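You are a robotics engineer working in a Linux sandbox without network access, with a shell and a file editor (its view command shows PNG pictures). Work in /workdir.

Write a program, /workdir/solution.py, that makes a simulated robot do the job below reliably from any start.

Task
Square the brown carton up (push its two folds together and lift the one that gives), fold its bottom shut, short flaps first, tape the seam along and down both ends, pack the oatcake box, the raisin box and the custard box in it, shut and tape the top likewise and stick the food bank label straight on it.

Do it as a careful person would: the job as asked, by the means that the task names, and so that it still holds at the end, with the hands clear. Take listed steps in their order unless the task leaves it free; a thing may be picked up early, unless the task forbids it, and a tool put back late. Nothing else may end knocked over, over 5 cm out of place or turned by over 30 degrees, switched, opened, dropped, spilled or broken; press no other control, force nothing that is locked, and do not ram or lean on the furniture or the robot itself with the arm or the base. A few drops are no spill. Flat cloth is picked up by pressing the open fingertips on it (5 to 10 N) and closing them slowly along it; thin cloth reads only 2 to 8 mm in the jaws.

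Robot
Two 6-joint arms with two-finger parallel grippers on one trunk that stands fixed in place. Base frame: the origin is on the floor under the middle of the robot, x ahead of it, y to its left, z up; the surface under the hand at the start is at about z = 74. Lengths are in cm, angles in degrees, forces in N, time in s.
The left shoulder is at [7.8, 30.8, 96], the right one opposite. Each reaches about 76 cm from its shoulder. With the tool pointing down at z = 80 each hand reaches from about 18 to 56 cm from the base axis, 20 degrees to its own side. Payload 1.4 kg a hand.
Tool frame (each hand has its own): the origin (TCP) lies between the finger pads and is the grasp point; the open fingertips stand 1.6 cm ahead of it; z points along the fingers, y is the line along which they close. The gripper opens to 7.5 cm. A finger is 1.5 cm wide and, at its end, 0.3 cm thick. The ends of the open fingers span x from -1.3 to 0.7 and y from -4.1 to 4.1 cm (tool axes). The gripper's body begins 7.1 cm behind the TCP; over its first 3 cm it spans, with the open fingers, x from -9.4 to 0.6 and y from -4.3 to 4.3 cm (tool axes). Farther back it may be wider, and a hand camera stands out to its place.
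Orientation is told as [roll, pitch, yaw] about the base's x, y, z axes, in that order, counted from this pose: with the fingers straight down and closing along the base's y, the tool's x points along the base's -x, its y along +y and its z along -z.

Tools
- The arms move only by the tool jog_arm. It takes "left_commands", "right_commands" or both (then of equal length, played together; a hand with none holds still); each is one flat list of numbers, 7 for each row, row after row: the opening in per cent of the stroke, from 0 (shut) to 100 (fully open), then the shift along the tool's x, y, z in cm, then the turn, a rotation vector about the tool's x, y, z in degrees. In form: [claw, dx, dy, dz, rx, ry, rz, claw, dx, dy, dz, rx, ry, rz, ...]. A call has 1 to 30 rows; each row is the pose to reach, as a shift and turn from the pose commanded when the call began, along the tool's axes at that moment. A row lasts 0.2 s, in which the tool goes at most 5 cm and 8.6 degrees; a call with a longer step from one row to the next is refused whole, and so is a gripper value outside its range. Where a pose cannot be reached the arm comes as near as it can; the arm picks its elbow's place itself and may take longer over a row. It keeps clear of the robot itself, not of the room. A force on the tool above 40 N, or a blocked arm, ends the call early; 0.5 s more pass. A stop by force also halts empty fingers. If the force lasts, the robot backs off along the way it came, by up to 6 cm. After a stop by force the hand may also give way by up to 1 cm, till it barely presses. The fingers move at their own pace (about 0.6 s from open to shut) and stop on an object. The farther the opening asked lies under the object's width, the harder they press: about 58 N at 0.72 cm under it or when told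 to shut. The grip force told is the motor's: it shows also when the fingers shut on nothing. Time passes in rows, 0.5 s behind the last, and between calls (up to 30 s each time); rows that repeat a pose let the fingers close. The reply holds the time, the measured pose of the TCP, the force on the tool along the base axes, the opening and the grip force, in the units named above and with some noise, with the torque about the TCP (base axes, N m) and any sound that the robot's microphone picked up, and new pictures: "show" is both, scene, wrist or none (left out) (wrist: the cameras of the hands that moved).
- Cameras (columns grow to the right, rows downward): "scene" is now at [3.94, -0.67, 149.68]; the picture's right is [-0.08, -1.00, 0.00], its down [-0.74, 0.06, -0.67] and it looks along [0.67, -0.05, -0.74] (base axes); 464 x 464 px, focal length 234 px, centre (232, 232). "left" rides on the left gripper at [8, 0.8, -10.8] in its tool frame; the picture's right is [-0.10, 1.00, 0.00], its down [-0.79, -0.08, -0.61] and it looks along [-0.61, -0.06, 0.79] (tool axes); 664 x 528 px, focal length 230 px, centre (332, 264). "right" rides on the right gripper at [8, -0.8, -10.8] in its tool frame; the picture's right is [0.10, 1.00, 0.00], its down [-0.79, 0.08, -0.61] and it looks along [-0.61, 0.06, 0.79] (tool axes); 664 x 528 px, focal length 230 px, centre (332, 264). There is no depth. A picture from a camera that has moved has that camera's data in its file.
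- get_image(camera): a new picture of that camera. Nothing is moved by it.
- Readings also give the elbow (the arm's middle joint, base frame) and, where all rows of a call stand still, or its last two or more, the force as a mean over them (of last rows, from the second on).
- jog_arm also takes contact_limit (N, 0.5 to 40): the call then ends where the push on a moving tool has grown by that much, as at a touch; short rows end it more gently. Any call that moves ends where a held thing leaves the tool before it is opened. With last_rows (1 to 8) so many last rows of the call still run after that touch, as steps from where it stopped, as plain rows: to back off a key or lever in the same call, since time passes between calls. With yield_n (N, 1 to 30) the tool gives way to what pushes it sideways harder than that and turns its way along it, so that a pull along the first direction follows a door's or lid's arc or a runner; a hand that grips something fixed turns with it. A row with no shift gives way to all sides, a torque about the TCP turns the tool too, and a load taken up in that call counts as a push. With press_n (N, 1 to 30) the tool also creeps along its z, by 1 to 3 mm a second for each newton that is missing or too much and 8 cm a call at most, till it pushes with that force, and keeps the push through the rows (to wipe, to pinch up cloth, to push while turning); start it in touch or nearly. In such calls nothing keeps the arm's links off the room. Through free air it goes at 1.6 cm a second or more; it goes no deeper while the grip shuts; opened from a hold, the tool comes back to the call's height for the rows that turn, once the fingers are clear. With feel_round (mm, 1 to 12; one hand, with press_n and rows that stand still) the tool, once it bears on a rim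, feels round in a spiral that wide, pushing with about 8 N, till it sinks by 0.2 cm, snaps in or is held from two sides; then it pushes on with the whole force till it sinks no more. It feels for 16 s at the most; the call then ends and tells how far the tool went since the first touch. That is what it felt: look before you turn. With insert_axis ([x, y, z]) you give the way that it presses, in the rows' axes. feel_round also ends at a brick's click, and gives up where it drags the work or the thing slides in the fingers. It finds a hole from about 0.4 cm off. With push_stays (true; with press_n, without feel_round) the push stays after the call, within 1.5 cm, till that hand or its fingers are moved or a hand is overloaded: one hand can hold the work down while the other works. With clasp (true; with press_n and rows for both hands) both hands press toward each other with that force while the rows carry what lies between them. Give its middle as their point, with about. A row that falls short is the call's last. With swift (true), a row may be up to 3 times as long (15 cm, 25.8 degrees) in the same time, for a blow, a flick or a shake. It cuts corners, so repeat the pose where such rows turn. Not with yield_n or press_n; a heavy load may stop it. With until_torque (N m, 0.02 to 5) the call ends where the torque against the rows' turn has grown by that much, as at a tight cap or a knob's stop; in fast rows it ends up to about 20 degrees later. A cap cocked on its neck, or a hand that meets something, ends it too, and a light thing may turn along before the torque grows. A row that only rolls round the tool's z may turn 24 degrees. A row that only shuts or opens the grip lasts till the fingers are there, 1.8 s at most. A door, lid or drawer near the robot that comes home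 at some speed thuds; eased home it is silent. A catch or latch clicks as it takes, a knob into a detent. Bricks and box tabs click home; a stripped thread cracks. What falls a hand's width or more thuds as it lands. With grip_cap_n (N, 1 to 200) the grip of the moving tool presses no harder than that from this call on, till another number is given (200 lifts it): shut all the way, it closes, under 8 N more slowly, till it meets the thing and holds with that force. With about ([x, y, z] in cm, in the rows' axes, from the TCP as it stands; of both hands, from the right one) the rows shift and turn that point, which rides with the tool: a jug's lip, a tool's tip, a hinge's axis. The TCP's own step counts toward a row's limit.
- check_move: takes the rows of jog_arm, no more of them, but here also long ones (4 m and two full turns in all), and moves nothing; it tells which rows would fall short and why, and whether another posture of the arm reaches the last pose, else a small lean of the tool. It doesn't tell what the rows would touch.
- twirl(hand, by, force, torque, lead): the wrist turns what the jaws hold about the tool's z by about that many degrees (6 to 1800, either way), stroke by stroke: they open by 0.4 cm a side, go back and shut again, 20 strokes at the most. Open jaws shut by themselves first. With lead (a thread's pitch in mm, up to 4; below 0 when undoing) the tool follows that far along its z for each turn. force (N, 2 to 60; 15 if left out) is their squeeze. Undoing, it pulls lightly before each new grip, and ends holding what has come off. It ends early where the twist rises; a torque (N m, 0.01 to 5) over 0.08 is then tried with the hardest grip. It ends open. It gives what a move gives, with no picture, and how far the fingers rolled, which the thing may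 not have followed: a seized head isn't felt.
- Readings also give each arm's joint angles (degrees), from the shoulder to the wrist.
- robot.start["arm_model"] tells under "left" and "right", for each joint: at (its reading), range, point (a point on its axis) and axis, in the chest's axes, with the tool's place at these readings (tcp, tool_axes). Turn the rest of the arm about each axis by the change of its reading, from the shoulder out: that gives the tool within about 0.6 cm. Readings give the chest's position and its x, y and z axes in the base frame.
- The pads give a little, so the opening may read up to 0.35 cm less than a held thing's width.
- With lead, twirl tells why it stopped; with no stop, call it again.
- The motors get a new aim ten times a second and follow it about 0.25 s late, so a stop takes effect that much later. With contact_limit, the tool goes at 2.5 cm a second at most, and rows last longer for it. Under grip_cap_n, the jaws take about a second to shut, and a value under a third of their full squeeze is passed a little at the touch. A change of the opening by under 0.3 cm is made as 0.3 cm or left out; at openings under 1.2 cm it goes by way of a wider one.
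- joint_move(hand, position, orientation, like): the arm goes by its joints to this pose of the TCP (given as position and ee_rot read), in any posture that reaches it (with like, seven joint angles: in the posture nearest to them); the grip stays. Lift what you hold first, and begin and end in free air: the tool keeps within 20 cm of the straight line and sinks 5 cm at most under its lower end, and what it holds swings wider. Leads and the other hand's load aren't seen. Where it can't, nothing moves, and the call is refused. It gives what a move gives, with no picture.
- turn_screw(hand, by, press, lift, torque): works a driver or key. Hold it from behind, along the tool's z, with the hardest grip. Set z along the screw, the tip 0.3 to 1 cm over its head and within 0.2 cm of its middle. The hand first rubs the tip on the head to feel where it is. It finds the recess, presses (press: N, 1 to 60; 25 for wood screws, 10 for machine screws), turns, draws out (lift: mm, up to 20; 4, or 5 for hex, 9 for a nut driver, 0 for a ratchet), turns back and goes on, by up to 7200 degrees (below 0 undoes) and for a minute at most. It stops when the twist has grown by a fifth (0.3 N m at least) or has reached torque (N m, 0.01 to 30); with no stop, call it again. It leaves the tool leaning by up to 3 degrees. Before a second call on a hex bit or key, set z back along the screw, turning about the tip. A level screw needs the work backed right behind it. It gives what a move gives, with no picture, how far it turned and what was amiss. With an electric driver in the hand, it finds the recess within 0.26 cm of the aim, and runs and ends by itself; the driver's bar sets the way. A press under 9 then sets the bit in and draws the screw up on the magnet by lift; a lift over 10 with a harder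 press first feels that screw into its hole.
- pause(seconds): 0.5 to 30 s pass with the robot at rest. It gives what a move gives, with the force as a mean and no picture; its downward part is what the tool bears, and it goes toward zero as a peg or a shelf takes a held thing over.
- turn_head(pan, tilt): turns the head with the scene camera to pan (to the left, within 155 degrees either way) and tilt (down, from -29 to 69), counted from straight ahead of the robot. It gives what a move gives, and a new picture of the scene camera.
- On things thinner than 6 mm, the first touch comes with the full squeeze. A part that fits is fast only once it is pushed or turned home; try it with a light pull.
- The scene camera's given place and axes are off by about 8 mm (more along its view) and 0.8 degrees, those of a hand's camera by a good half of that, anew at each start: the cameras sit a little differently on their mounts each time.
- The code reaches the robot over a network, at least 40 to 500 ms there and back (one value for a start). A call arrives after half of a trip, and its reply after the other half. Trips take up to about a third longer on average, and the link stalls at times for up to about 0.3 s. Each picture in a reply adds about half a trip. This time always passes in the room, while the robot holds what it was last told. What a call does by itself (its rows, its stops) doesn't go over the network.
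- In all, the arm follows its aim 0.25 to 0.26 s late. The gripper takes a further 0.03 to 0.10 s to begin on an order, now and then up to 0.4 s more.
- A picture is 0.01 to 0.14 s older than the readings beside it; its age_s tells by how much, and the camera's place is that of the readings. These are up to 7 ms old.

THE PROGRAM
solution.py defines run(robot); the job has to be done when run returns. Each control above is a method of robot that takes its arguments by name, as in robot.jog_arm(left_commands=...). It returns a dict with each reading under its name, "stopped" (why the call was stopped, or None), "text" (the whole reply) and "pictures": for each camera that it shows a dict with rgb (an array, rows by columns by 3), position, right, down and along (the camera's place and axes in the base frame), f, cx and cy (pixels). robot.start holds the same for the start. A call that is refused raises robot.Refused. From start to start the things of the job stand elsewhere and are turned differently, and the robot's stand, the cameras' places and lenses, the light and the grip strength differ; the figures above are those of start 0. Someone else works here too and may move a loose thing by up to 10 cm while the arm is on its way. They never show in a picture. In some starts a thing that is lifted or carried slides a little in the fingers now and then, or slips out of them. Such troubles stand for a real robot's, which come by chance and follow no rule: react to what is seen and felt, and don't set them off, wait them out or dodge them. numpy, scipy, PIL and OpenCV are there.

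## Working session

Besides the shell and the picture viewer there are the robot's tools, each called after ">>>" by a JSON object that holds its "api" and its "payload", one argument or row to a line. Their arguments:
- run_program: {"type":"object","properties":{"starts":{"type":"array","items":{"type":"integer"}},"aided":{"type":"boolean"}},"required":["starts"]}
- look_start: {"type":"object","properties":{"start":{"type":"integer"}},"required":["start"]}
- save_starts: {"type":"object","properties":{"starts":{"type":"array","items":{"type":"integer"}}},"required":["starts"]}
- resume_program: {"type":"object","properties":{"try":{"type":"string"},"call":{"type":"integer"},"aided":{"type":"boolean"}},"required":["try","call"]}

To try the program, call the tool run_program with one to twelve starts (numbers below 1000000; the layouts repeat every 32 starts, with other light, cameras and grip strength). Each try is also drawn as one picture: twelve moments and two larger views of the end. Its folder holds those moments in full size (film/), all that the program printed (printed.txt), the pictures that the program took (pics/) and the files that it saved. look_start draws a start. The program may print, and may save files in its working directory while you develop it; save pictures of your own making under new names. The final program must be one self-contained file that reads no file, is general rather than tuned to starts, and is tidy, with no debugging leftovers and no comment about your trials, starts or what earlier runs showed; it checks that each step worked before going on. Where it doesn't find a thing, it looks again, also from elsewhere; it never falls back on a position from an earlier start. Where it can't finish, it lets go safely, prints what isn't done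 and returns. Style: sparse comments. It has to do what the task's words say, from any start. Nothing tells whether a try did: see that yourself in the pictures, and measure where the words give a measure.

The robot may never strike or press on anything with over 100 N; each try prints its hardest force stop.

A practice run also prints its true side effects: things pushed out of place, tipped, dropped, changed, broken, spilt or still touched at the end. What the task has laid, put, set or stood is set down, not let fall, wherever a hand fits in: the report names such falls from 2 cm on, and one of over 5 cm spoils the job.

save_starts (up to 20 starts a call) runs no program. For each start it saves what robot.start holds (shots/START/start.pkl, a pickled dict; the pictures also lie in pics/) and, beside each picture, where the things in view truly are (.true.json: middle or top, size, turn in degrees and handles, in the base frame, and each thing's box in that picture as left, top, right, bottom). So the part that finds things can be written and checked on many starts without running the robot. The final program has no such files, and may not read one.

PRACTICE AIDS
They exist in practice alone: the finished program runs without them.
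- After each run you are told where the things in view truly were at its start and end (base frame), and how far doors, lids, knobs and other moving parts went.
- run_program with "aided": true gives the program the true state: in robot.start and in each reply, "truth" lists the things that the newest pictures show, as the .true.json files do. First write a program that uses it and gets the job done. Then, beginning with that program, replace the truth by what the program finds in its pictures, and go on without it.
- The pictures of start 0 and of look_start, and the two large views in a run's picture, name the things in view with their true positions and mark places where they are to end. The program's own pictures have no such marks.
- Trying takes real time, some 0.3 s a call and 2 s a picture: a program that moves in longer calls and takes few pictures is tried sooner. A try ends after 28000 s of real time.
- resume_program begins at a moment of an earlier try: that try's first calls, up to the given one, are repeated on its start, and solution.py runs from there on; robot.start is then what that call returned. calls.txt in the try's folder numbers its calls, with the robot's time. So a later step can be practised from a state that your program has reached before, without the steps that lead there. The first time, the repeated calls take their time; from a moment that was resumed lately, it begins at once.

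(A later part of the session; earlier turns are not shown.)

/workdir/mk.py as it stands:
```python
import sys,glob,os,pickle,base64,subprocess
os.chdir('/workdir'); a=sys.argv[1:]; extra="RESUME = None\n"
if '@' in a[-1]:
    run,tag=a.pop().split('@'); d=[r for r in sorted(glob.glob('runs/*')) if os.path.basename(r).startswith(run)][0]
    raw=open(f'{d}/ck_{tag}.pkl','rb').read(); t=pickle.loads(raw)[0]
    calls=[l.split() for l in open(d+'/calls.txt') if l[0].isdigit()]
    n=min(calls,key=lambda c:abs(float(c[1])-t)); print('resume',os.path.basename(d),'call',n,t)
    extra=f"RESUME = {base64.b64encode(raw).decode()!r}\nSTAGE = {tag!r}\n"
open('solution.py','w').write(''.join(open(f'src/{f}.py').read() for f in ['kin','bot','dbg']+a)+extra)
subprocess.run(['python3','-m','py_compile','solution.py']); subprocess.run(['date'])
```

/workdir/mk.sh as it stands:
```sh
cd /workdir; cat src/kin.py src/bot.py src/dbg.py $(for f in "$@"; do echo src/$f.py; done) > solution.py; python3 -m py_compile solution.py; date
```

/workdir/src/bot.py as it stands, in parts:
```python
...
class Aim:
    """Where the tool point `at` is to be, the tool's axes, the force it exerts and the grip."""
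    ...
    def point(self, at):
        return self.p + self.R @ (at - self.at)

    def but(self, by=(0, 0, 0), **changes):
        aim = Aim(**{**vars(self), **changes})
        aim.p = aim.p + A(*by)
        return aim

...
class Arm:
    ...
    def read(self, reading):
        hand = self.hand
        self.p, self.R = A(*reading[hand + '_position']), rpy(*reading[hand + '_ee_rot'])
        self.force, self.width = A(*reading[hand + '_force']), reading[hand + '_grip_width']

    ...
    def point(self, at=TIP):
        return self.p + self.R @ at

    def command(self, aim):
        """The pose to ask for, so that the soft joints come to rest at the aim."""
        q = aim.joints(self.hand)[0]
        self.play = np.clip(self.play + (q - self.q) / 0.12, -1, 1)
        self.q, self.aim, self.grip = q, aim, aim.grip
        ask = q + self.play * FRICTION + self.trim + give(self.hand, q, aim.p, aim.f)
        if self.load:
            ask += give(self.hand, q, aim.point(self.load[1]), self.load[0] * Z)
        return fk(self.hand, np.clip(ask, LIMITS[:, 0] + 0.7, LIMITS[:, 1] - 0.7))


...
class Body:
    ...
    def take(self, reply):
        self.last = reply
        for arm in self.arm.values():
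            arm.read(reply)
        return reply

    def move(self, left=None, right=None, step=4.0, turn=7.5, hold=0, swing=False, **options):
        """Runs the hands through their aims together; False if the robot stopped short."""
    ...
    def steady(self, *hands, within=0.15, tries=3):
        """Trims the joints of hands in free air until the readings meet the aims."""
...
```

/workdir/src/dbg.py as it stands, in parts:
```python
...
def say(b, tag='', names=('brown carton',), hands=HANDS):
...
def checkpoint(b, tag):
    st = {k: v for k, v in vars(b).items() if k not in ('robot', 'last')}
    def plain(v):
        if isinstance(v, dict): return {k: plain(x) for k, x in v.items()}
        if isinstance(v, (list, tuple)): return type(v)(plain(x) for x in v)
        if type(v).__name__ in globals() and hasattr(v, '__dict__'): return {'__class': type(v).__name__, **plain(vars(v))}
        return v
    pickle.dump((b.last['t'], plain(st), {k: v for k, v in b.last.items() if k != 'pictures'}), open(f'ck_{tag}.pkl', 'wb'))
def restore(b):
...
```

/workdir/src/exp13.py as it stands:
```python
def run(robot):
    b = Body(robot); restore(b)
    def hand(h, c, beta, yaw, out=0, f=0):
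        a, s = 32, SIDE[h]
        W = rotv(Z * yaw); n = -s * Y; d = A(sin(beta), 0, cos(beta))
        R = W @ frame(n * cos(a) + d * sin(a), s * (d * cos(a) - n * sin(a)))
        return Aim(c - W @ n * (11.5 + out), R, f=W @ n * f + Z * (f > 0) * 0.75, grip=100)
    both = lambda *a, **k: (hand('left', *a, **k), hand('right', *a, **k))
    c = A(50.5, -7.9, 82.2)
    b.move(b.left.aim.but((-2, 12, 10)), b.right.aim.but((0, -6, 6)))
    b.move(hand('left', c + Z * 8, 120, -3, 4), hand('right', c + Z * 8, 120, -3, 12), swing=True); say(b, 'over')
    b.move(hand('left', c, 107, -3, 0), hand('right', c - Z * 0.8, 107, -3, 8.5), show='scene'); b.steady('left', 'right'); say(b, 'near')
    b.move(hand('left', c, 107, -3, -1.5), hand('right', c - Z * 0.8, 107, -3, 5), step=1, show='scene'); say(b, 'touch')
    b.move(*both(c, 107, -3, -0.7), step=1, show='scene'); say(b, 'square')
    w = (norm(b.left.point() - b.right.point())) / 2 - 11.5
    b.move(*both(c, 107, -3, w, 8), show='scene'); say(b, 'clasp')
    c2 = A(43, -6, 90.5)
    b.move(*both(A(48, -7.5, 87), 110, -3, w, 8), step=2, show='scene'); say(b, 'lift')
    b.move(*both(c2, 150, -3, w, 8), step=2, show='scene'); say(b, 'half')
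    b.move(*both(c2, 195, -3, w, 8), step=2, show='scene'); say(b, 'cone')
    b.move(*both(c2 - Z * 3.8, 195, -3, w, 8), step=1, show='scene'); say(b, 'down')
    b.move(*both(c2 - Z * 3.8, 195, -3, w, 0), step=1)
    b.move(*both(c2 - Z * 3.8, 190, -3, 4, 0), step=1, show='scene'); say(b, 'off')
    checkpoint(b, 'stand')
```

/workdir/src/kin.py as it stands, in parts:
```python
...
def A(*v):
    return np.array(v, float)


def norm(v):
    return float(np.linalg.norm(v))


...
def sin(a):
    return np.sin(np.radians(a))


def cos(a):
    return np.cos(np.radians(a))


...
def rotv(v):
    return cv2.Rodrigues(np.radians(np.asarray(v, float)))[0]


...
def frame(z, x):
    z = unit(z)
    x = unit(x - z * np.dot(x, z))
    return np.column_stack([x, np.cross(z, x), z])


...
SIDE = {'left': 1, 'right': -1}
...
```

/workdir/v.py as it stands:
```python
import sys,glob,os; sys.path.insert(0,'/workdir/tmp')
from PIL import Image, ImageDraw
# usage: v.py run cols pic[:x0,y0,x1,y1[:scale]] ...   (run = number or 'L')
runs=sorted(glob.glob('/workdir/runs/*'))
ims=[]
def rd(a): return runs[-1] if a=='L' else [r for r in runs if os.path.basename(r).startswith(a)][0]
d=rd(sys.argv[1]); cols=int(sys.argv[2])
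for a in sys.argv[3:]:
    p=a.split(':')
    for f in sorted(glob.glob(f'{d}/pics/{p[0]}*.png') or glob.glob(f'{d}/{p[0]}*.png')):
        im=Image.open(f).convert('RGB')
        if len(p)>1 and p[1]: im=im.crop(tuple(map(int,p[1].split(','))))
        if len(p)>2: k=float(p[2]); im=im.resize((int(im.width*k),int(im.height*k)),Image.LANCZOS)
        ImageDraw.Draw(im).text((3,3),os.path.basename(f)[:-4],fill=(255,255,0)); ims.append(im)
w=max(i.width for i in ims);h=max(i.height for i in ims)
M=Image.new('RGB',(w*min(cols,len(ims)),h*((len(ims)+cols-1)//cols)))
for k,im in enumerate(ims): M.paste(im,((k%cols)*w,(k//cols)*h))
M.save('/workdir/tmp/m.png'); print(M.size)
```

>>> {"api": "resume_program", "payload": {
  "try": "027_start3",
  "call": 38,
  "aided": true
}}

```text
start 3: the program ran to its end; ended at 186 s after 15 calls; force stops 0; side effects: none; picture: runs/029_start3/film.png
truly, at the start (base frame, cm): brown carton middle [47.0, -7.5, 74.2], turned -90.0 degrees; oatcake box middle [34.4, 17.0, 76.0], turned 64.0 degrees; brown carton inside top [42.5, -7.5, 81.8], turned -90.0 degrees; raisin box middle [47.7, 17.2, 75.8], turned 84.0 degrees; custard box middle [58.7, 15.9, 76.1], turned -134.0 degrees; food bank label middle [69.0, 5.0, 81.5], turned -90.0 degrees; brown carton front bottom flap middle [38.1, -7.5, 74.2], turned to 0.0 degrees (shut 90.0, open 0.0); brown carton back bottom flap middle [38.1, -22.5, 75.1], turned to 0.0 degrees (shut 90.0, open 0.0); brown carton left bottom flap middle [38.5, -4.0, 74.8], turned to 0.0 degrees (shut 90.0, open 0.0); brown carton back wall middle [47.0, -22.5, 75.1], turned to 178.0 degrees (shut 90.0, open 0.0); brown carton left wall middle [47.0, -4.0, 74.8], turned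 to 2.0 degrees (shut 90.0, open 0.0); brown carton front top flap middle [55.9, -7.5, 74.2], turned to 0.0 degrees (shut 90.0, open 0.0); brown carton left top flap middle [55.5, -4.0, 74.8], turned to 0.0 degrees (shut 90.0, open 0.0); brown carton back top flap middle [55.9, -22.5, 75.1], turned to 0.0 degrees (shut 90.0, open 0.0); red tape gun middle [53.4, -44.6, 76.9], turned 10.0 degrees
truly, at the end (base frame, cm): oatcake box middle [34.2, 18.4, 76.0], turned 61.0 degrees; brown carton inside top [36.2, 0.6, 81.8], turned -82.0 degrees; raisin box middle [47.2, 18.7, 75.8], turned 87.0 degrees; custard box middle [58.7, 15.9, 76.1], turned -134.0 degrees; food bank label middle [69.0, 5.0, 81.5], turned -90.0 degrees; brown carton left wall middle [39.9, 6.8, 79.6], turned to 42.4 degrees (shut 90.0, open 0.0); brown carton left top flap middle [48.3, 7.8, 79.5], turned to 1.4 degrees (shut 90.0, open 0.0); brown carton right wall middle [42.8, -15.3, 79.3], turned to 42.4 degrees (shut 90.0, open 0.0); brown carton right bottom flap middle [34.4, -16.3, 79.3], turned to 1.3 degrees (shut 90.0, open 0.0); brown carton back wall middle [42.1, -9.7, 84.7], turned to 137.6 degrees (shut 90.0, open 0.0); brown carton right top flap middle [51.3, -14.1, 79.3], turned to 0.0 degrees (shut 90.0, open 0.0); brown carton back bottom flap middle [33.3, -10.9, 84.7], turned to -0.6 degrees (shut 90.0, open 0.0); brown carton left bottom flap middle [31.5, 5.6, 79.6], turned to -0.1 degrees (shut 90.0, open 0.0); brown carton back top flap middle [50.9, -8.6, 84.7], turned to 0.1 degrees (shut 90.0, open 0.0); brown carton front bottom flap middle [31.8, 0.1, 74.2], turned to 1.1 degrees (shut 90.0, open 0.0); red tape gun middle [53.4, -44.6, 76.9], turned 10.0 degrees
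truly, parts that move: brown carton front bottom flap turns from 90 (shut) to 0 (open) degrees: 0 at the start, 0 to 1.1 on the way, 1.1 at the end; brown carton back bottom flap turns from 90 (shut) to 0 (open) degrees: 0 at the start, -0.7 to 0 on the way, -0.6 at the end; brown carton left bottom flap turns from 90 (shut) to 0 (open) degrees: 0 at the start, -0.1 to 0 on the way, -0.1 at the end; brown carton back wall turns from 90 (shut) to 0 (open) degrees: 178 at the start, 68.8 to 178 on the way, 137.6 at the end; brown carton left wall turns from 90 (shut) to 0 (open) degrees: 2 at the start, 2 to 111.2 on the way, 42.4 at the end; brown carton front top flap turns from 90 (shut) to 0 (open) degrees: 0 at the start, 0 to 0 on the way, 0 at the end; brown carton left top flap turns from 90 (shut) to 0 (open) degrees: 0 at the start, -0.7 to 4.9 on the way, 1.4 at the end; brown carton back top flap turns from 90 (shut) to 0 (open) degrees: 0 at the start, 0 to 0.1 on the way, 0.1 at the end
[over] t166 L[51.2 7.7 90.6] e[-0.1 0.2 0.4] F[0 0 2] R[ 48.9 -31.4 89.4] e[-0.3 -0. -0.8] F[-4 5 2] bbf=-1 bw=119 lw=61 rbf=1
[near] t170 L[51.1 3.7 82.1] e[-0.  0.1 -0.1] F[ 2 -1 -1] R[ 49.5 -27.9 81.3] e[ 0. -0. -0.1] F[-3 1 1] bbf=-1 bw=119 lw=61 rbf=1
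[touch] t172 L[51.1 2.1 82.3] e[0.1 0. 0.1] F[0 1 1] R[ 49.5 -24.4 81.6] e[-0.1 -0.1 0.2] F[ 0 -1 2] bbf=-1 bw=115 lw=65 rbf=1 |brown [50.5, -6.8, 74.2] y-94 t0
[square] t174 L[51.9 4.1 82.5] e[0.8 1.2 0.3] F[ 1 3 -1] R[ 50.2 -19.3 82.3] e[ 0.2 -0.6 0.1] F[ 1 -3 0] bbf=-1 bw=90 ltf=1 lw=90 rbf=1 |brown [50.8, -7.2, 74.2] y-94 t0
[clasp] t175 L[50.9 3.5 82.6] e[-0.2 -0.3 0.4] F[ 0 5 -1] R[ 49.6 -19.4 82.4] e[-0.3 0.2 0.2] F[-1 -6 -2] bbf=-1 bw=89 ltf=1 lw=91 rbf=1 |brown [50.1, -7.7, 74.2] y-93 t0
[lift] t177 L[48.2 3.8 86.9] e[-0.4 -0.4 -0.1] F[ 3 7 -6] R[ 47.2 -19.1 87.1] e[-0.2 0.1 0.1] F[ 3 -7 -4] bbf=-1 bw=91 ltf=1 lw=89 rbf=1 |brown [46.8, -7.3, 78.7] y-93 t4
[half] t179 L[42.4 3. 92.5] e[-1.2 -2.7 2. ] F[ 1 0 -3] R[ 42. -16.2 90.8] e[-0.3 1.5 0.3] F[-1 1 -3] bbf=-1 bw=104 fbf=1 ltf=2 lw=76 rbf=1
[cone] t181 L[42.8 2.9 92.6] e[-0.8 -2.8 2.1] F[-10 -2 -1] R[ 42.8 -16.1 90.7] e[0.4 1.6 0.2] F[-6 2 1] bbf=-1 bw=119 fbf=1 ltf=2 lw=61 rbf=1
[down] t183 L[43.1 2.8 89. ] e[-0.5 -2.9 2.3] F[0 0 2] R[ 43.5 -16.1 88.1] e[1.1 1.6 1.4] F[ 0 -2 4] bbf=-1 bw=126 fbf=1 ltf=2 lw=54 rbf=1
[off] t186 L[43.8 9.7 86.4] e[-0.  0.2 -0.3] F[ 1 -1 -1] R[ 42.8 -21.8 85.8] e[ 0.7 -0.3 -0.9] F[-4 2 2] bbf=-1 bw=138 fbf=1 ltf=1 lw=42 rbf=1
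```

```bash
cd /workdir; ls runs/029_start3/pics runs/029_start3/film | tr '\n' ' '; python3 v.py L 3 '04[5-9]_scene:120,150,400,370:1.6' '05*_scene:120,150,400,370:1.6'
```

```text
runs/029_start3/film: 00_42s.png 01_57s.png 02_62s.png 03_100s.png 04_137s.png 05_161s.png 06_171s.png 07_174s.png 08_177s.png 09_181s.png 10_183s.png 11_186s.png  runs/029_start3/pics: 058_scene.json 058_scene.png 062_scene.json 062_scene.png 063_scene.json 063_scene.png 064_scene.json 064_scene.png 065_scene.json 065_scene.png 066_scene.json 066_scene.png 067_scene.json 067_scene.png 068_scene.json 068_scene.png 070_scene.json 070_scene.png (448, 352)
```

View /workdir/tmp/m.png

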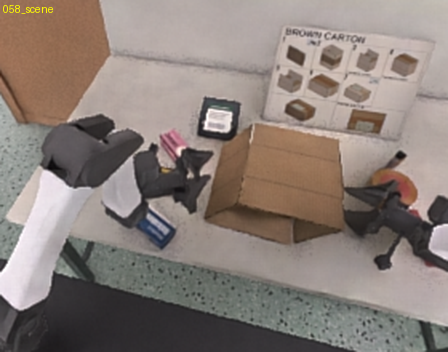

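```bash
cd /workdir; python3 v.py L 3 '06[3-8]_scene:120,150,400,370:1.7'; cat runs/029_start3/calls.txt | tail -14 | cut -c1-100
```

```text
(1428, 748)
40 165.6 s jog_arm
41 166.9 s jog_arm
42 168.0 s jog_arm
43 169.0 s jog_arm
44 169.9 s jog_arm
45 171.5 s jog_arm
46 173.6 s jog_arm
47 175.2 s jog_arm
48 176.7 s jog_arm
49 178.8 s jog_arm
50 181.2 s jog_arm
51 182.9 s jog_arm
52 184.6 s jog_arm
53 186.2 s jog_arm
```

View /workdir/tmp/m.png

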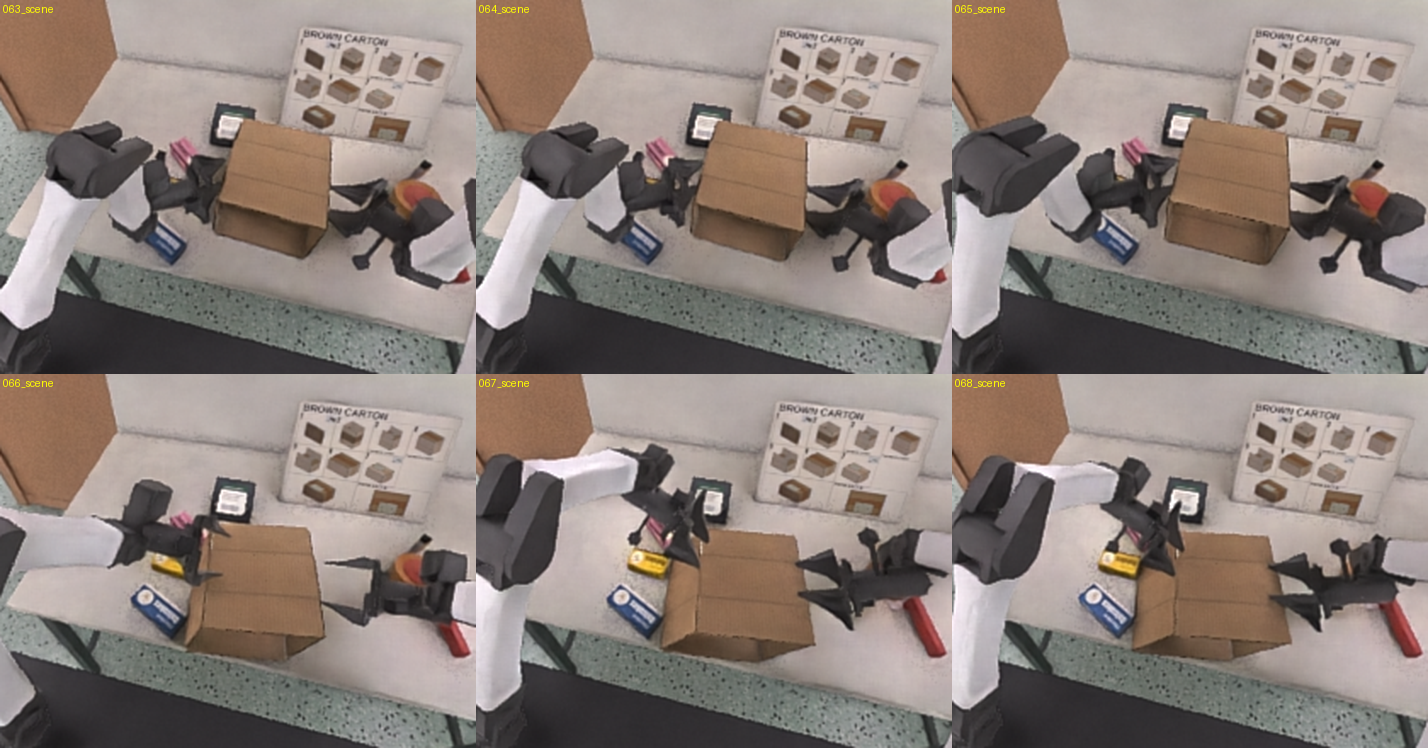

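```bash
cd /workdir; python3 - <<'EOF'
s=open('src/exp13.py').read()
a=s.index("    b.move(*both(c2, 150"); e=s.index("    b.move(*both(c2 - Z * 3.8, 195, -3, w, 8)")
s=s[:a]+'''    b.w = w; checkpoint(b, 'lift')
    for k in range(1, 9):
        t = min(1, k / 4)
        b.move(*both(A(48, -7.5, 87) * (1 - t) + c2 * t, 110 + k * 85 / 8, -3, w, 8), step=1, turn=3.5, show='scene'); say(b, k)
'''+s[e:]
open('src/exp13.py','w').write(s)
EOF
python3 mk.py exp13 027@square; python3 dry.py 3 | grep -E "MARGIN|UNREACH"
```

```text
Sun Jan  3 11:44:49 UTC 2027
resume 027_start3 call ['38', '160.9', 's', 'pause'] 160.9
MARGIN end t 192.2
```

>>> {"api": "resume_program", "payload": {
  "try": "027_start3",
  "call": 38,
  "aided": true
}}

```text
start 3: the program ran to its end; ended at 196 s after 21 calls; force stops 0; side effects: none; picture: runs/030_start3/film.png
truly, at the start (base frame, cm): brown carton middle [47.0, -7.5, 74.2], turned -90.0 degrees; oatcake box middle [34.4, 17.0, 76.0], turned 64.0 degrees; brown carton inside top [42.5, -7.5, 81.8], turned -90.0 degrees; raisin box middle [47.7, 17.2, 75.8], turned 84.0 degrees; custard box middle [58.7, 15.9, 76.1], turned -134.0 degrees; food bank label middle [69.0, 5.0, 81.5], turned -90.0 degrees; brown carton front bottom flap middle [38.1, -7.5, 74.2], turned to 0.0 degrees (shut 90.0, open 0.0); brown carton back bottom flap middle [38.1, -22.5, 75.1], turned to 0.0 degrees (shut 90.0, open 0.0); brown carton left bottom flap middle [38.5, -4.0, 74.8], turned to 0.0 degrees (shut 90.0, open 0.0); brown carton back wall middle [47.0, -22.5, 75.1], turned to 178.0 degrees (shut 90.0, open 0.0); brown carton left wall middle [47.0, -4.0, 74.8], turned to 2.0 degrees (shut 90.0, open 0.0); brown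 carton front top flap middle [55.9, -7.5, 74.2], turned to 0.0 degrees (shut 90.0, open 0.0); brown carton left top flap middle [55.5, -4.0, 74.8], turned to 0.0 degrees (shut 90.0, open 0.0); brown carton back top flap middle [55.9, -22.5, 75.1], turned to 0.0 degrees (shut 90.0, open 0.0); red tape gun middle [53.4, -44.6, 76.9], turned 10.0 degrees
truly, at the end (base frame, cm): brown carton middle [38.1, -0.5, 74.2], turned -51.0 degrees; oatcake box middle [34.1, 17.4, 76.0], turned 60.0 degrees; brown carton inside top [34.7, -3.3, 81.8], turned -51.0 degrees; raisin box middle [47.7, 17.3, 75.8], turned 84.0 degrees; custard box middle [58.7, 15.9, 76.1], turned -134.0 degrees; food bank label middle [69.0, 5.0, 82.8], turned -90.0 degrees; brown carton right bottom flap middle [41.6, -18.1, 80.1], turned to 1.3 degrees (shut 90.0, open 0.0); brown carton left top flap middle [40.6, 9.8, 80.3], turned to 0.4 degrees (shut 90.0, open 0.0); brown carton back bottom flap middle [37.3, -13.4, 86.3], turned to -1.2 degrees (shut 90.0, open 0.0); brown carton right wall middle [48.2, -12.8, 80.1], turned to 50.7 degrees (shut 90.0, open 0.0); brown carton left wall middle [34.1, 4.5, 80.3], turned to 50.7 degrees (shut 90.0, open 0.0); brown carton front top flap middle [45.0, 5.2, 74.3], turned to 1.3 degrees (shut 90.0, open 0.0); brown carton back wall middle [44.1, -7.8, 86.2], turned to 129.3 degrees (shut 90.0, open 0.0); brown carton back top flap middle [51.0, -2.2, 86.1], turned to 1.4 degrees (shut 90.0, open 0.0); brown carton right top flap middle [54.8, -7.4, 80.0], turned to -0.0 degrees (shut 90.0, open 0.0); brown carton left bottom flap middle [27.5, -0.9, 80.3], turned to -0.1 degrees (shut 90.0, open 0.0)
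truly, parts that move: brown carton front bottom flap turns from 90 (shut) to 0 (open) degrees: 0 at the start, 0 to 0.2 on the way, 0.2 at the end; brown carton back bottom flap turns from 90 (shut) to 0 (open) degrees: 0 at the start, -1.3 to 0 on the way, -1.2 at the end; brown carton left bottom flap turns from 90 (shut) to 0 (open) degrees: 0 at the start, -0.1 to 0 on the way, -0.1 at the end; brown carton back wall turns from 90 (shut) to 0 (open) degrees: 178 at the start, 89.2 to 178 on the way, 129.3 at the end; brown carton left wall turns from 90 (shut) to 0 (open) degrees: 2 at the start, 2 to 90.8 on the way, 50.7 at the end; brown carton front top flap turns from 90 (shut) to 0 (open) degrees: 0 at the start, 0 to 2 on the way, 1.3 at the end; brown carton left top flap turns from 90 (shut) to 0 (open) degrees: 0 at the start, -0.4 to 1.3 on the way, 0.4 at the end; brown carton back top flap turns from 90 (shut) to 0 (open) degrees: 0 at the start, 0 to 3 on the way, 1.4 at the end
4.2] y-93 t0
[touch] t172 L[51.1 2. 82.4] e[ 0.1 -0.1 0.2] F[-2 1 3] R[ 49.6 -24.5 81.6] e[-0. -0.1 0.2] F[ 1 -2 1] bbf=-1 bw=115 lw=65 rbf=1 rw=65 |brown [50.5, -6.7, 74.2] y-94 t0
[square] t174 L[51.8 4. 82.5] e[0.7 1.2 0.3] F[ 1 1 -2] R[ 50.1 -19.3 82.3] e[ 0.2 -0.7 0.1] F[ 1 -3 -2] bbf=-1 bw=91 ltf=1 lw=89 rbf=1 rw=89 |brown [50.8, -7.2, 74.2] y-94 t0
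[clasp] t176 L[50.9 3.5 82.6] e[-0.2 -0.3 0.4] F[ 3 8 -4] R[ 49.7 -19.4 82.4] e[-0.1 0.2 0.2] F[ 0 -6 -1] bbf=-1 bw=89 ltf=1 lw=91 rbf=1 rw=91 |brown [50.1, -7.7, 74.2] y-93 t0
[lift] t177 L[48.1 3.8 86.8] e[-0.5 -0.4 -0.2] F[ 4 7 -7] R[ 47.4 -19.2 87.1] e[-0. -0.  0.1] F[ 5 -7 -6] bbf=-1 bw=91 ltf=1 lw=89 rbf=1 rw=89 |brown [46.9, -7.4, 78.6] y-92 t4
[1] t179 L[46.8 4.2 87.6] e[-0.6 -0.4 -0.3] F[ 2 7 -4] R[ 46.2 -18.7 88. ] e[0.1 0.1 0.1] F[ 2 -8 -2] bbf=-1 bw=92 ltf=1 lw=88 rbf=1 rw=88 |brown [44.0, -6.8, 79.5] y-91 t15
[2] t180 L[44.6 2.7 89.8] e[-1.5 -2.3 1.1] F[-1 2 -3] R[ 44.6 -17.2 89. ] e[-0.3 1.3 0.2] F[-2 1 -1] bbf=-1 bw=123 ftf=1 ltf=1 lw=57 rbf=1 rw=57 |brown [43.5, -5.9, 84.6] y-64 t40
[3] t182 L[43.3 2.5 91.4] e[-1.5 -2.8 1.8] F[-2 -1 -3] R[ 43.1 -16.6 90. ] e[-0.6 1.5 0.4] F[-1 0 -3] bbf=-1 bw=130 ftf=1 ltf=1 lw=50 rbf=1 rw=50 |brown [40.1, -4.7, 81.8] y-54 t29
[4] t184 L[42.3 2.9 92.3] e[-1.4 -2.8 1.8] F[-1 0 -3] R[ 42. -16.2 90.8] e[-0.4 1.5 0.3] F[ 1 0 -3] bbf=-1 bw=128 ftf=1 ltf=1 lw=52 rbf=1 rw=52 |brown [40.0, -2.9, 82.2] y-59 t30
[5] t186 L[42.5 2.8 92.7] e[-1.1 -2.9 2.2] F[-4 1 0] R[ 42.2 -16.2 90.9] e[-0.2 1.5 0.4] F[-4 1 0] bbf=-1 bw=128 ftf=1 ltf=1 lw=52 rbf=1 rw=52 |brown [40.7, -2.2, 82.3] y-59 t32
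[6] t187 L[42.7 2.9 92.6] e[-0.9 -2.8 2.1] F[-6 0 -1] R[ 42.6 -16.3 90.7] e[0.2 1.4 0.2] F[-1 -1 1] bbf=-1 bw=127 ftf=1 ltf=1 lw=53 rbf=1 rw=53 |brown [40.8, -1.6, 82.2] y-59 t36
[7] t189 L[42.9 2.8 92.7] e[-0.7 -2.9 2.2] F[-1 -1 0] R[ 42.6 -16.2 90.7] e[0.2 1.5 0.2] F[-4 1 1] bbf=-1 bw=126 ftf=1 ltf=1 lw=54 rbf=1 rw=54 |brown [40.7, -1.8, 81.9] y-59 t35
[8] t191 L[43.  2.8 92.5] e[-0.6 -2.9 2. ] F[-9 -1 -1] R[ 42.8 -16.3 90.5] e[ 0.4 1.4 -0. ] F[-7 2 1] bbf=-1 bw=119 ltf=1 lw=61 rbf=1 rw=61 |brown [39.6, -2.3, 79.6] y-58 t21
[down] t192 L[43.5 2.6 89.5] e[-0.1 -3.1 2.8] F[-2 0 4] R[ 42.8 -16.2 86.7] e[0.4 1.5 0. ] F[-1 -1 2] bbf=-1 bw=110 ftf=2 ltf=1 lw=70 rbf=1 rw=70 |brown [39.3, -0.4, 74.3] y-47 t2
[off] t196 L[43.8 9.5 86.2] e[ 0.  0.1 -0.5] F[ 4 0 -1] R[ 42.9 -21.7 85.6] e[ 0.7 -0.3 -1.1] F[ 2 -1 -1] bbf=-1 btf=1 bw=129 ftf=1 lw=51 rbf=1 rw=51 |brown [38.1, -0.5, 74.2] y-51 t0
```

```bash
cd /workdir; ls runs/030_start3/pics runs/030_start3/film | grep -v json | tr '\n' ' '; python3 v.py L 3 '06[4-9]_scene:130,150,390,350:2' 
```

```text
runs/030_start3/film: 00_140s.png 01_167s.png 02_172s.png 03_176s.png 04_177s.png 05_180s.png 06_182s.png 07_186s.png 08_187s.png 09_191s.png 10_192s.png 11_196s.png  runs/030_start3/pics: 059_scene.png 063_scene.png 064_scene.png 065_scene.png 066_scene.png 067_scene.png 068_scene.png 069_scene.png 070_scene.png 071_scene.png 072_scene.png 073_scene.png 074_scene.png 075_scene.png 077_scene.png (1560, 800)
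```

View /workdir/tmp/m.png

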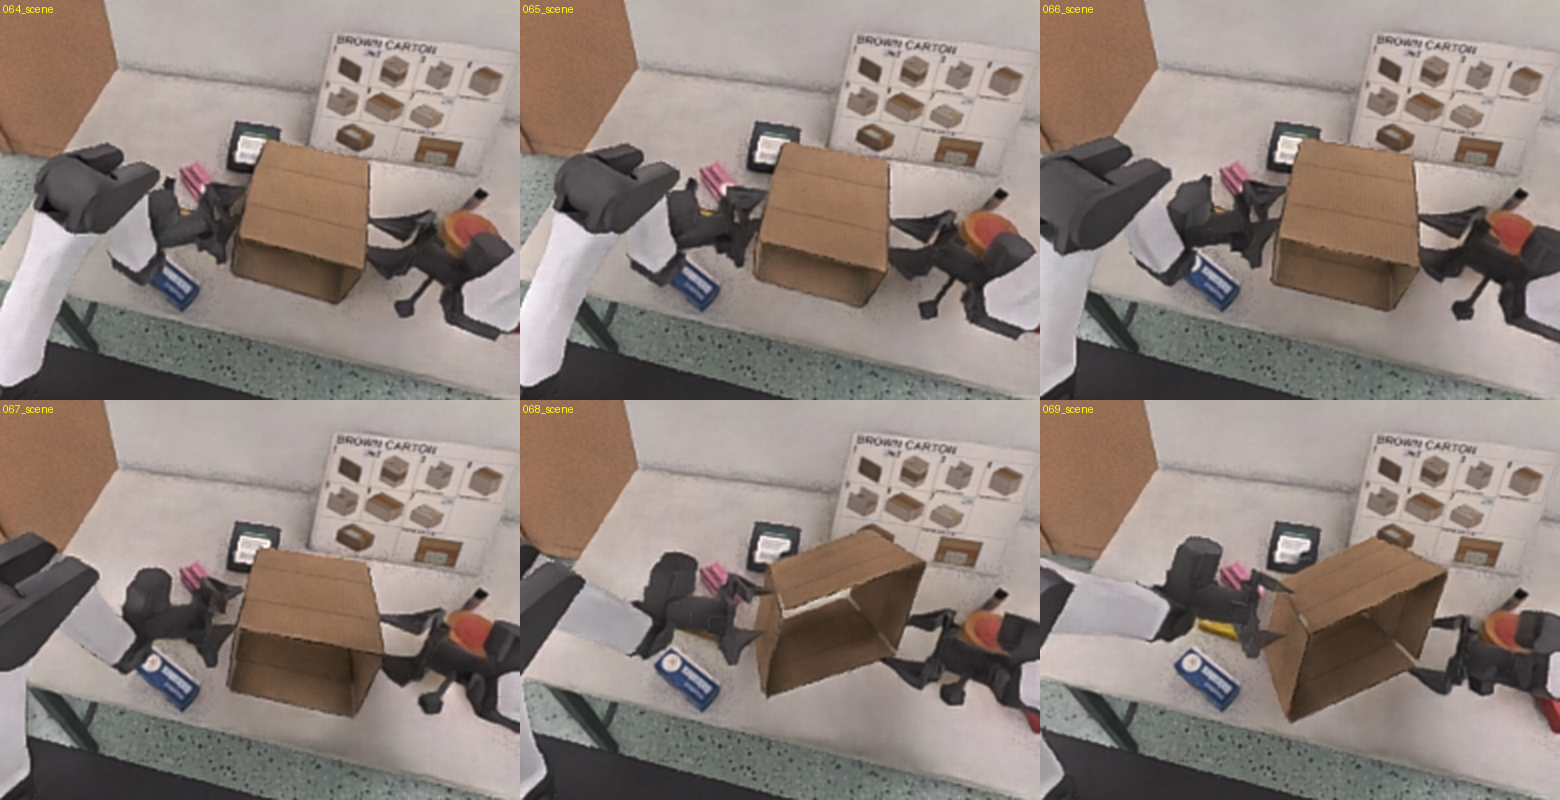

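```bash
cd /workdir; ls runs/028_start3/pics runs/028_start3/film | grep -v json | tr '\n' ' '; python3 v.py 028 3 'film/0[56]:130,150,390,350:2' '06[0-9]_scene:130,150,390,350:2' 
```

```text
runs/028_start3/film: 00_42s.png 01_51s.png 02_61s.png 03_67s.png 04_81s.png 05_83s.png 06_96s.png 07_97s.png 08_101s.png 09_103s.png 10_108s.png 11_108s.png  runs/028_start3/pics: 052_scene.png 061_scene.png 062_scene.png 063_scene.png 064_scene.png 065_scene.png 066_scene.png 068_scene.png (1560, 1200)
```

View /workdir/tmp/m.png

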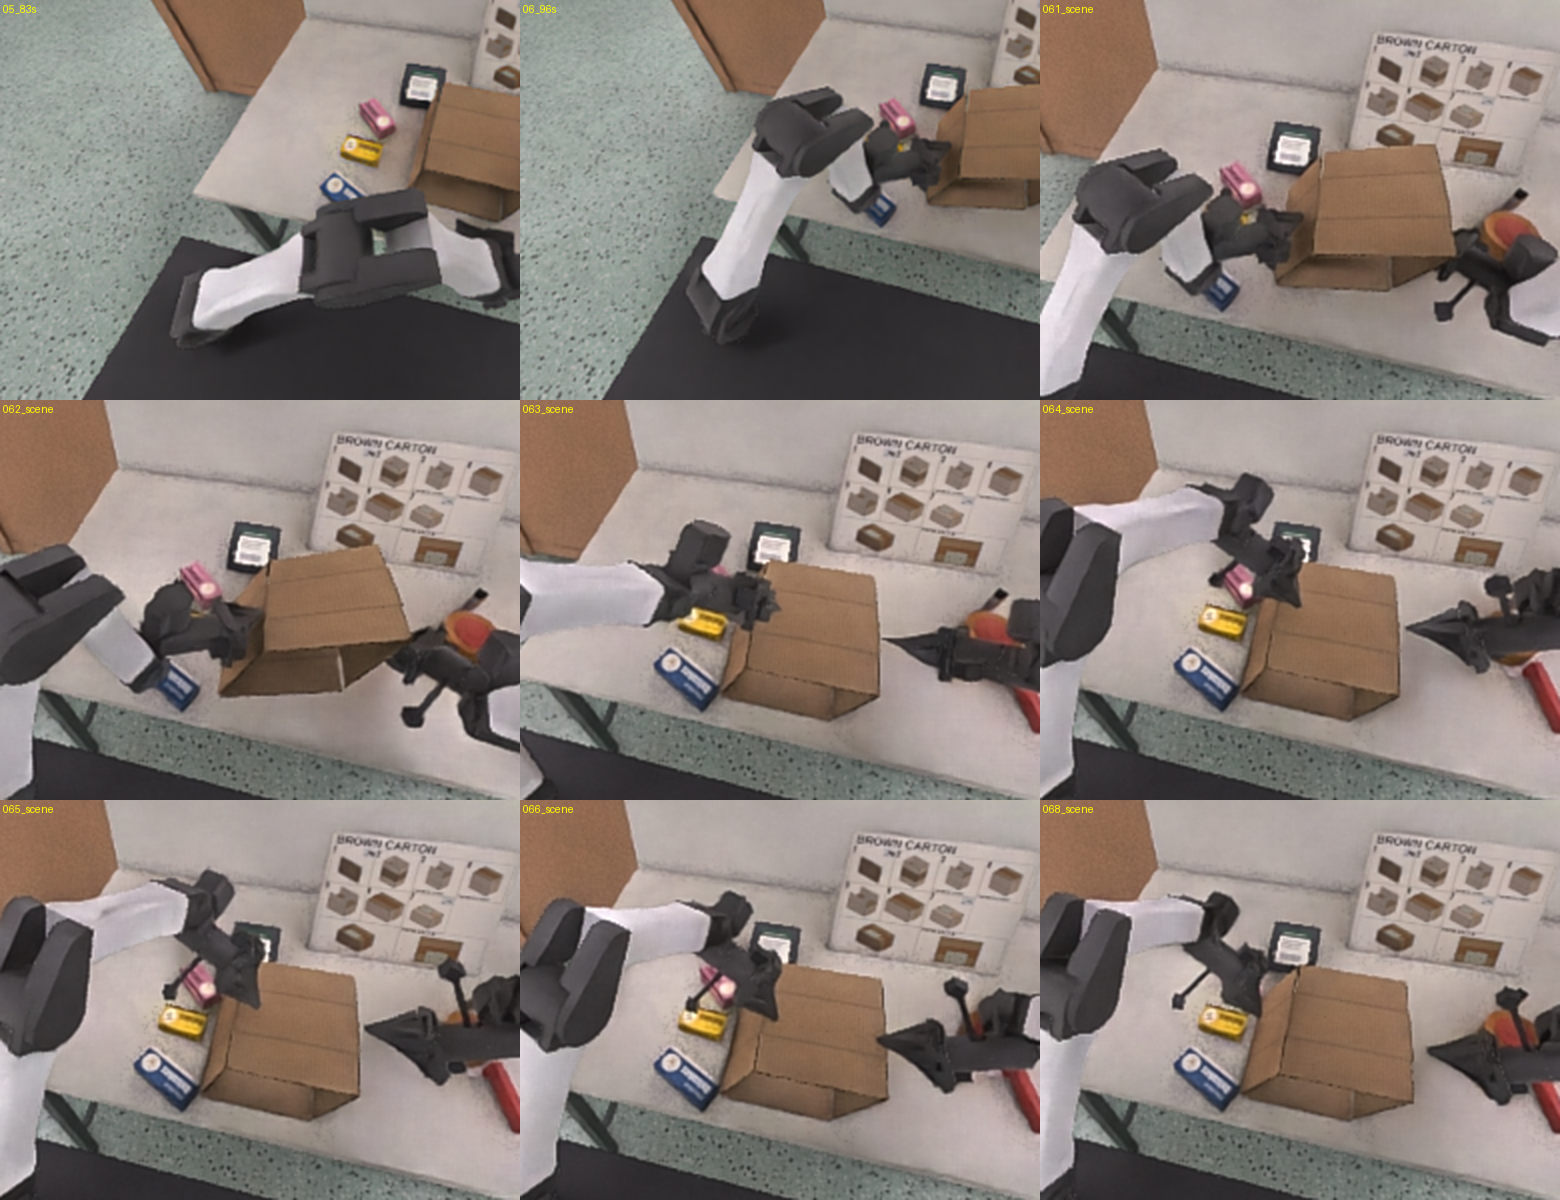

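```bash
cd /workdir; python3 - <<'EOF'
s=open('src/bot.py').read()
s=s.replace("""        self.q, self.aim, self.grip = q, aim, aim.grip
""","""        self.trim = self.trim * np.exp(-norm(q - self.q) / 40)
        self.q, self.aim, self.grip = q, aim, aim.grip
""")
open('src/bot.py','w').write(s)
EOF
cat > src/exp14.py <<'EOF'
def run(robot):
    b = Body(robot); restore(b)
    def hand(h, c, yaw, out=0, f=0, spin=0):
        a, s, beta = 30, SIDE[h], 150
        W = rotv(Z * yaw); n = -s * Y; d = A(sin(beta), 0, cos(beta))
        R = W @ frame(n * cos(a) + d * sin(a), -X) @ rotv(-Z * s * (spin - 40))
        return Aim(c - W @ n * (11.3 + out), R, f=W @ n * f + Z * (f > 0) * 0.5, grip=0)
    both = lambda *a, **k: (hand('left', *a, **k), hand('right', *a, **k))
    c = A(48.5, -9.1, 83.0)
    b.move(b.left.aim.but((-2, 12, 10)), b.right.aim.but((0, -10, 0))); b.take(robot.pause(seconds=3)); say(b, 'free')
    b.move(*both(c + Z * 8, -3, 7), swing=True); say(b, 'over')
    b.move(hand('left', c - Z * 0.6, -3, 3), hand('right', c + Z * 0.6, -3, 5)); b.steady('left', 'right'); say(b, 'near')
    b.move(hand('left', c - Z * 0.6, -3, -0.7), hand('right', c + Z * 0.6, -3, -0.7), step=0.7, show='scene'); say(b, 'touch')
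    w = (norm(b.left.point() - b.right.point())) / 2 - 11.3
    b.move(*both(c, -3, w, 5), show='scene'); say(b, 'clasp')
    b.move(*both(c - X * 4 + Z * 0.5, -3, w, 5), step=1); say(b, 'back')
    c2 = A(44, -8, 93)
    b.move(*both(c2, -3, w, 5), step=1.5, show='scene'); say(b, 'lift')
    b.take(robot.pause(seconds=6)); say(b, 'wait')
    for spin in (25, 50, 75, 100):
        b.move(*both(c2, -3, w, 5, spin), turn=4, show='scene'); say(b, spin)
    b.move(*both(c2 - Z * 4.2, -3, w, 5, 100), step=1, show='scene'); say(b, 'down')
    b.move(*both(c2 - Z * 4.2, -3, w, 0, 100), step=1)
    b.move(*both(c2 - Z * 4.2, -3, 4, 0, 100), step=1, show='scene'); say(b, 'off')
    checkpoint(b, 'stand')
EOF
python3 mk.py exp14 026@square; python3 dry.py 3 | grep -E "MARGIN|UNREACH"
```

```text
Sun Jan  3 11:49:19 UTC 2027
resume 026_start3 call ['37', '83.2', 's', 'jog_arm'] 83.2
MARGIN end t 112.9
```

>>> {"api": "resume_program", "payload": {
  "try": "026_start3",
  "call": 37,
  "aided": true
}}

```text
start 3: the program ran to its end; ended at 126 s after 19 calls; force stops 0; side effects: none; picture: runs/031_start3/film.png
truly, at the start (base frame, cm): brown carton middle [47.0, -7.5, 74.2], turned -90.0 degrees; oatcake box middle [34.4, 17.0, 76.0], turned 64.0 degrees; brown carton inside top [42.5, -7.5, 81.8], turned -90.0 degrees; raisin box middle [47.7, 17.2, 75.8], turned 84.0 degrees; custard box middle [58.7, 15.9, 76.1], turned -134.0 degrees; food bank label middle [69.0, 5.0, 81.5], turned -90.0 degrees; brown carton front bottom flap middle [38.1, -7.5, 74.2], turned to 0.0 degrees (shut 90.0, open 0.0); brown carton back bottom flap middle [38.1, -22.5, 75.1], turned to 0.0 degrees (shut 90.0, open 0.0); brown carton left bottom flap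 middle [38.5, -4.0, 74.8], turned to 0.0 degrees (shut 90.0, open 0.0); brown carton back wall middle [47.0, -22.5, 75.1], turned to 178.0 degrees (shut 90.0, open 0.0); brown carton left wall middle [47.0, -4.0, 74.8], turned to 2.0 degrees (shut 90.0, open 0.0); brown carton front top flap middle [55.9, -7.5, 74.2], turned to 0.0 degrees (shut 90.0, open 0.0); brown carton left top flap middle [55.5, -4.0, 74.8], turned to 0.0 degrees (shut 90.0, open 0.0); brown carton back top flap middle [55.9, -22.5, 75.1], turned to 0.0 degrees (shut 90.0, open 0.0); red tape gun middle [53.4, -44.6, 76.9], turned 10.0 degrees
truly, at the end (base frame, cm): brown carton middle [50.7, -2.7, 74.2], turned -112.0 degrees; oatcake box middle [34.4, 17.0, 76.0], turned 64.0 degrees; brown carton inside top [46.6, -1.0, 81.8], turned -112.0 degrees; raisin box middle [47.7, 17.2, 75.8], turned 84.0 degrees; custard box middle [58.7, 15.9, 76.1], turned -134.0 degrees; food bank label middle [69.1, 5.0, 82.1], turned -90.0 degrees; brown carton left bottom flap middle [46.1, 8.6, 81.5], turned to 1.2 degrees (shut 90.0, open 0.0); brown carton right wall middle [45.6, -15.2, 81.4], turned to 71.3 degrees (shut 90.0, open 0.0); brown carton back bottom flap middle [40.7, -3.8, 88.3], turned to 6.3 degrees (shut 90.0, open 0.0); brown carton right bottom flap middle [37.7, -12.1, 81.4], turned to -1.4 degrees (shut 90.0, open 0.0); brown carton left wall middle [54.0, 5.5, 81.5], turned to 71.3 degrees (shut 90.0, open 0.0); brown carton right top flap middle [53.5, -18.4, 81.4], turned to -0.0 degrees (shut 90.0, open 0.0); brown carton back wall middle [48.9, -7.1, 88.8], turned to 108.7 degrees (shut 90.0, open 0.0); brown carton front bottom flap middle [42.5, 0.7, 74.2], turned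 to 0.2 degrees (shut 90.0, open 0.0); brown carton back top flap middle [57.2, -10.4, 88.8], turned to -0.7 degrees (shut 90.0, open 0.0); brown carton left top flap middle [61.9, 2.2, 81.5], turned to 1.4 degrees (shut 90.0, open 0.0)
truly, parts that move: brown carton front bottom flap turns from 90 (shut) to 0 (open) degrees: 0 at the start, 0 to 1.2 on the way, 0.2 at the end; brown carton back bottom flap turns from 90 (shut) to 0 (open) degrees: 0 at the start, -1 to 6.3 on the way, 6.3 at the end; brown carton left bottom flap turns from 90 (shut) to 0 (open) degrees: 0 at the start, -0.9 to 3.3 on the way, 1.2 at the end; brown carton back wall turns from 90 (shut) to 0 (open) degrees: 178 at the start, 96.6 to 178 on the way, 108.7 at the end; brown carton left wall turns from 90 (shut) to 0 (open) degrees: 2 at the start, 2 to 83.5 on the way, 71.3 at the end; brown carton front top flap turns from 90 (shut) to 0 (open) degrees: 0 at the start, 0 to 1.1 on the way, 0.7 at the end; brown carton left top flap turns from 90 (shut) to 0 (open) degrees: 0 at the start, -1.5 to 2.9 on the way, 1.4 at the end; brown carton back top flap turns from 90 (shut) to 0 (open) degrees: 0 at the start, -1.1 to 0 on the way, -0.7 at the end
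=1 rw=80 |brown [50.5, -7.8, 74.2] y-93 t0
[over] t92 L[49.  9. 90.9] e[-0.5 -0.2 -0.1] F[-6 0 0] R[ 47.6 -26.2 90.5] e[ 0.1 1.2 -0.5] F[-6 6 1] bbf=6 btf=-1 bw=100 lbf=-1 ltf=1 lw=80 rw=80 |brown [52.0, -10.3, 74.2] y-115 t0
[near] t96 L[49.2 5.1 82.3] e[-0.1 -0. -0.1] F[-1 -2 -4] R[ 48.4 -25.6 83.5] e[ 0.8 -0.3 -0.1] F[-4 4 1] bbf=6 btf=-1 bw=100 fbf=1 lbf=-1 ltf=1 lw=80 rw=80 |brown [52.0, -10.3, 74.2] y-115 t0
[touch] t99 L[49.8 2.3 82.2] e[ 0.7 0.8 -0.2] F[-5 3 1] R[ 48.9 -20.3 82.5] e[ 0.9 -0.6 -1.1] F[ 4 -6 -2] bbf=6 btf=-1 bw=97 fbf=1 lbf=3 ltf=3 lw=84 rw=83 |brown [54.2, -9.7, 75.2] y-102 t5
[clasp] t100 L[48.3 1.1 83.1] e[-0.8 -1.1 0.1] F[0 1 0] R[ 48.1 -19.1 83.4] e[0.2 1.3 0.4] F[-5 0 0] bbf=6 btf=-1 bw=121 fbf=1 lbf=3 ltf=3 lw=60 rbf=-1 rw=60 |brown [54.3, -9.0, 78.0] y-102 t20
[back] t102 L[44.4 0.7 84. ] e[-0.7 -1.5 0.5] F[ 5 1 -1] R[ 44. -18.5 83.4] e[ 0.1 1.9 -0.1] F[ 4 -3 -1] bbf=6 btf=-1 bw=128 lbf=3 ltf=2 lw=52 rbf=-2 rw=52 |brown [51.6, -8.2, 77.7] y-104 t18
[lift] t105 L[43.6 1.6 93.5] e[-1. -1.6 0.5] F[-1 -1 -3] R[ 43.1 -16.9 93.2] e[-0.3 2.3 0.2] F[ 0 1 -4] bbf=6 btf=-1 bw=109 lbf=1 ltf=1 lw=71 rbf=-1 rw=71 |brown [50.7, -2.7, 74.2] y-112 t0
[wait] t111 L[43.6 1.6 93.5] e[-1. -1.6 0.5] F[ 0 -1 -2] R[ 43.1 -16.9 93.2] e[-0.3 2.3 0.2] F[ 0 0 -2] bbf=6 btf=-1 bw=109 lbf=1 ltf=1 lw=71 rbf=-1 rw=71 |brown [50.7, -2.7, 74.2] y-112 t0
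[25] t114 L[43.7 1.6 93.9] e[-0.9 -1.7 0.9] F[-2 0 0] R[ 42.7 -16.8 93.5] e[-0.7 2.5 0.5] F[-4 2 1] bbf=6 btf=-1 bw=109 lbf=1 ltf=1 lw=71 rbf=-1 rw=71 |brown [50.7, -2.7, 74.2] y-112 t0
[50] t116 L[43.6 1.8 93.7] e[-1. -1.5 0.7] F[ 3 -1 1] R[ 43.1 -16.9 93.3] e[-0.3 2.4 0.3] F[-2 1 1] bbf=6 btf=-1 bw=109 lbf=1 ltf=1 lw=71 rbf=-1 rw=71 |brown [50.7, -2.7, 74.2] y-112 t0
[75] t118 L[43.6 1.8 93.6] e[-1. -1.5 0.6] F[1 0 2] R[ 43.1 -16.9 93.3] e[-0.3 2.3 0.3] F[-1 1 1] bbf=6 btf=-1 bw=109 ftf=1 lbf=1 ltf=1 lw=71 rbf=-1 rw=71 |brown [50.7, -2.7, 74.2] y-112 t0
[100] t120 L[43.5 1.8 93.3] e[-1.1 -1.5 0.3] F[ 3 -1 -1] R[ 43. -17. 93.] e[-0.4 2.3 -0. ] F[ 6 -3 -2] bbf=6 btf=-1 bw=109 lbf=1 ltf=1 lw=71 rbf=-1 rw=71 |brown [50.7, -2.7, 74.2] y-112 t0
[down] t122 L[43.5 1.8 89.4] e[-1.1 -1.5 0.6] F[1 0 2] R[ 43.1 -17.  89.1] e[-0.3 2.3 0.3] F[1 0 2] bbf=6 btf=-1 bw=109 lbf=1 ltf=1 lw=71 rbf=-1 rw=71 |brown [50.7, -2.7, 74.2] y-112 t0
[off] t126 L[44.6 7. 88.3] e[-0.2 -0.2 -0.5] F[-2 0 -2] R[ 43.3 -22.  88.2] e[ 0.1 1.3 -0.6] F[-4 3 1] bbf=6 btf=-1 bw=109 lbf=1 ltf=1 lw=71 rbf=-1 rw=71 |brown [50.7, -2.7, 74.2] y-112 t0
```

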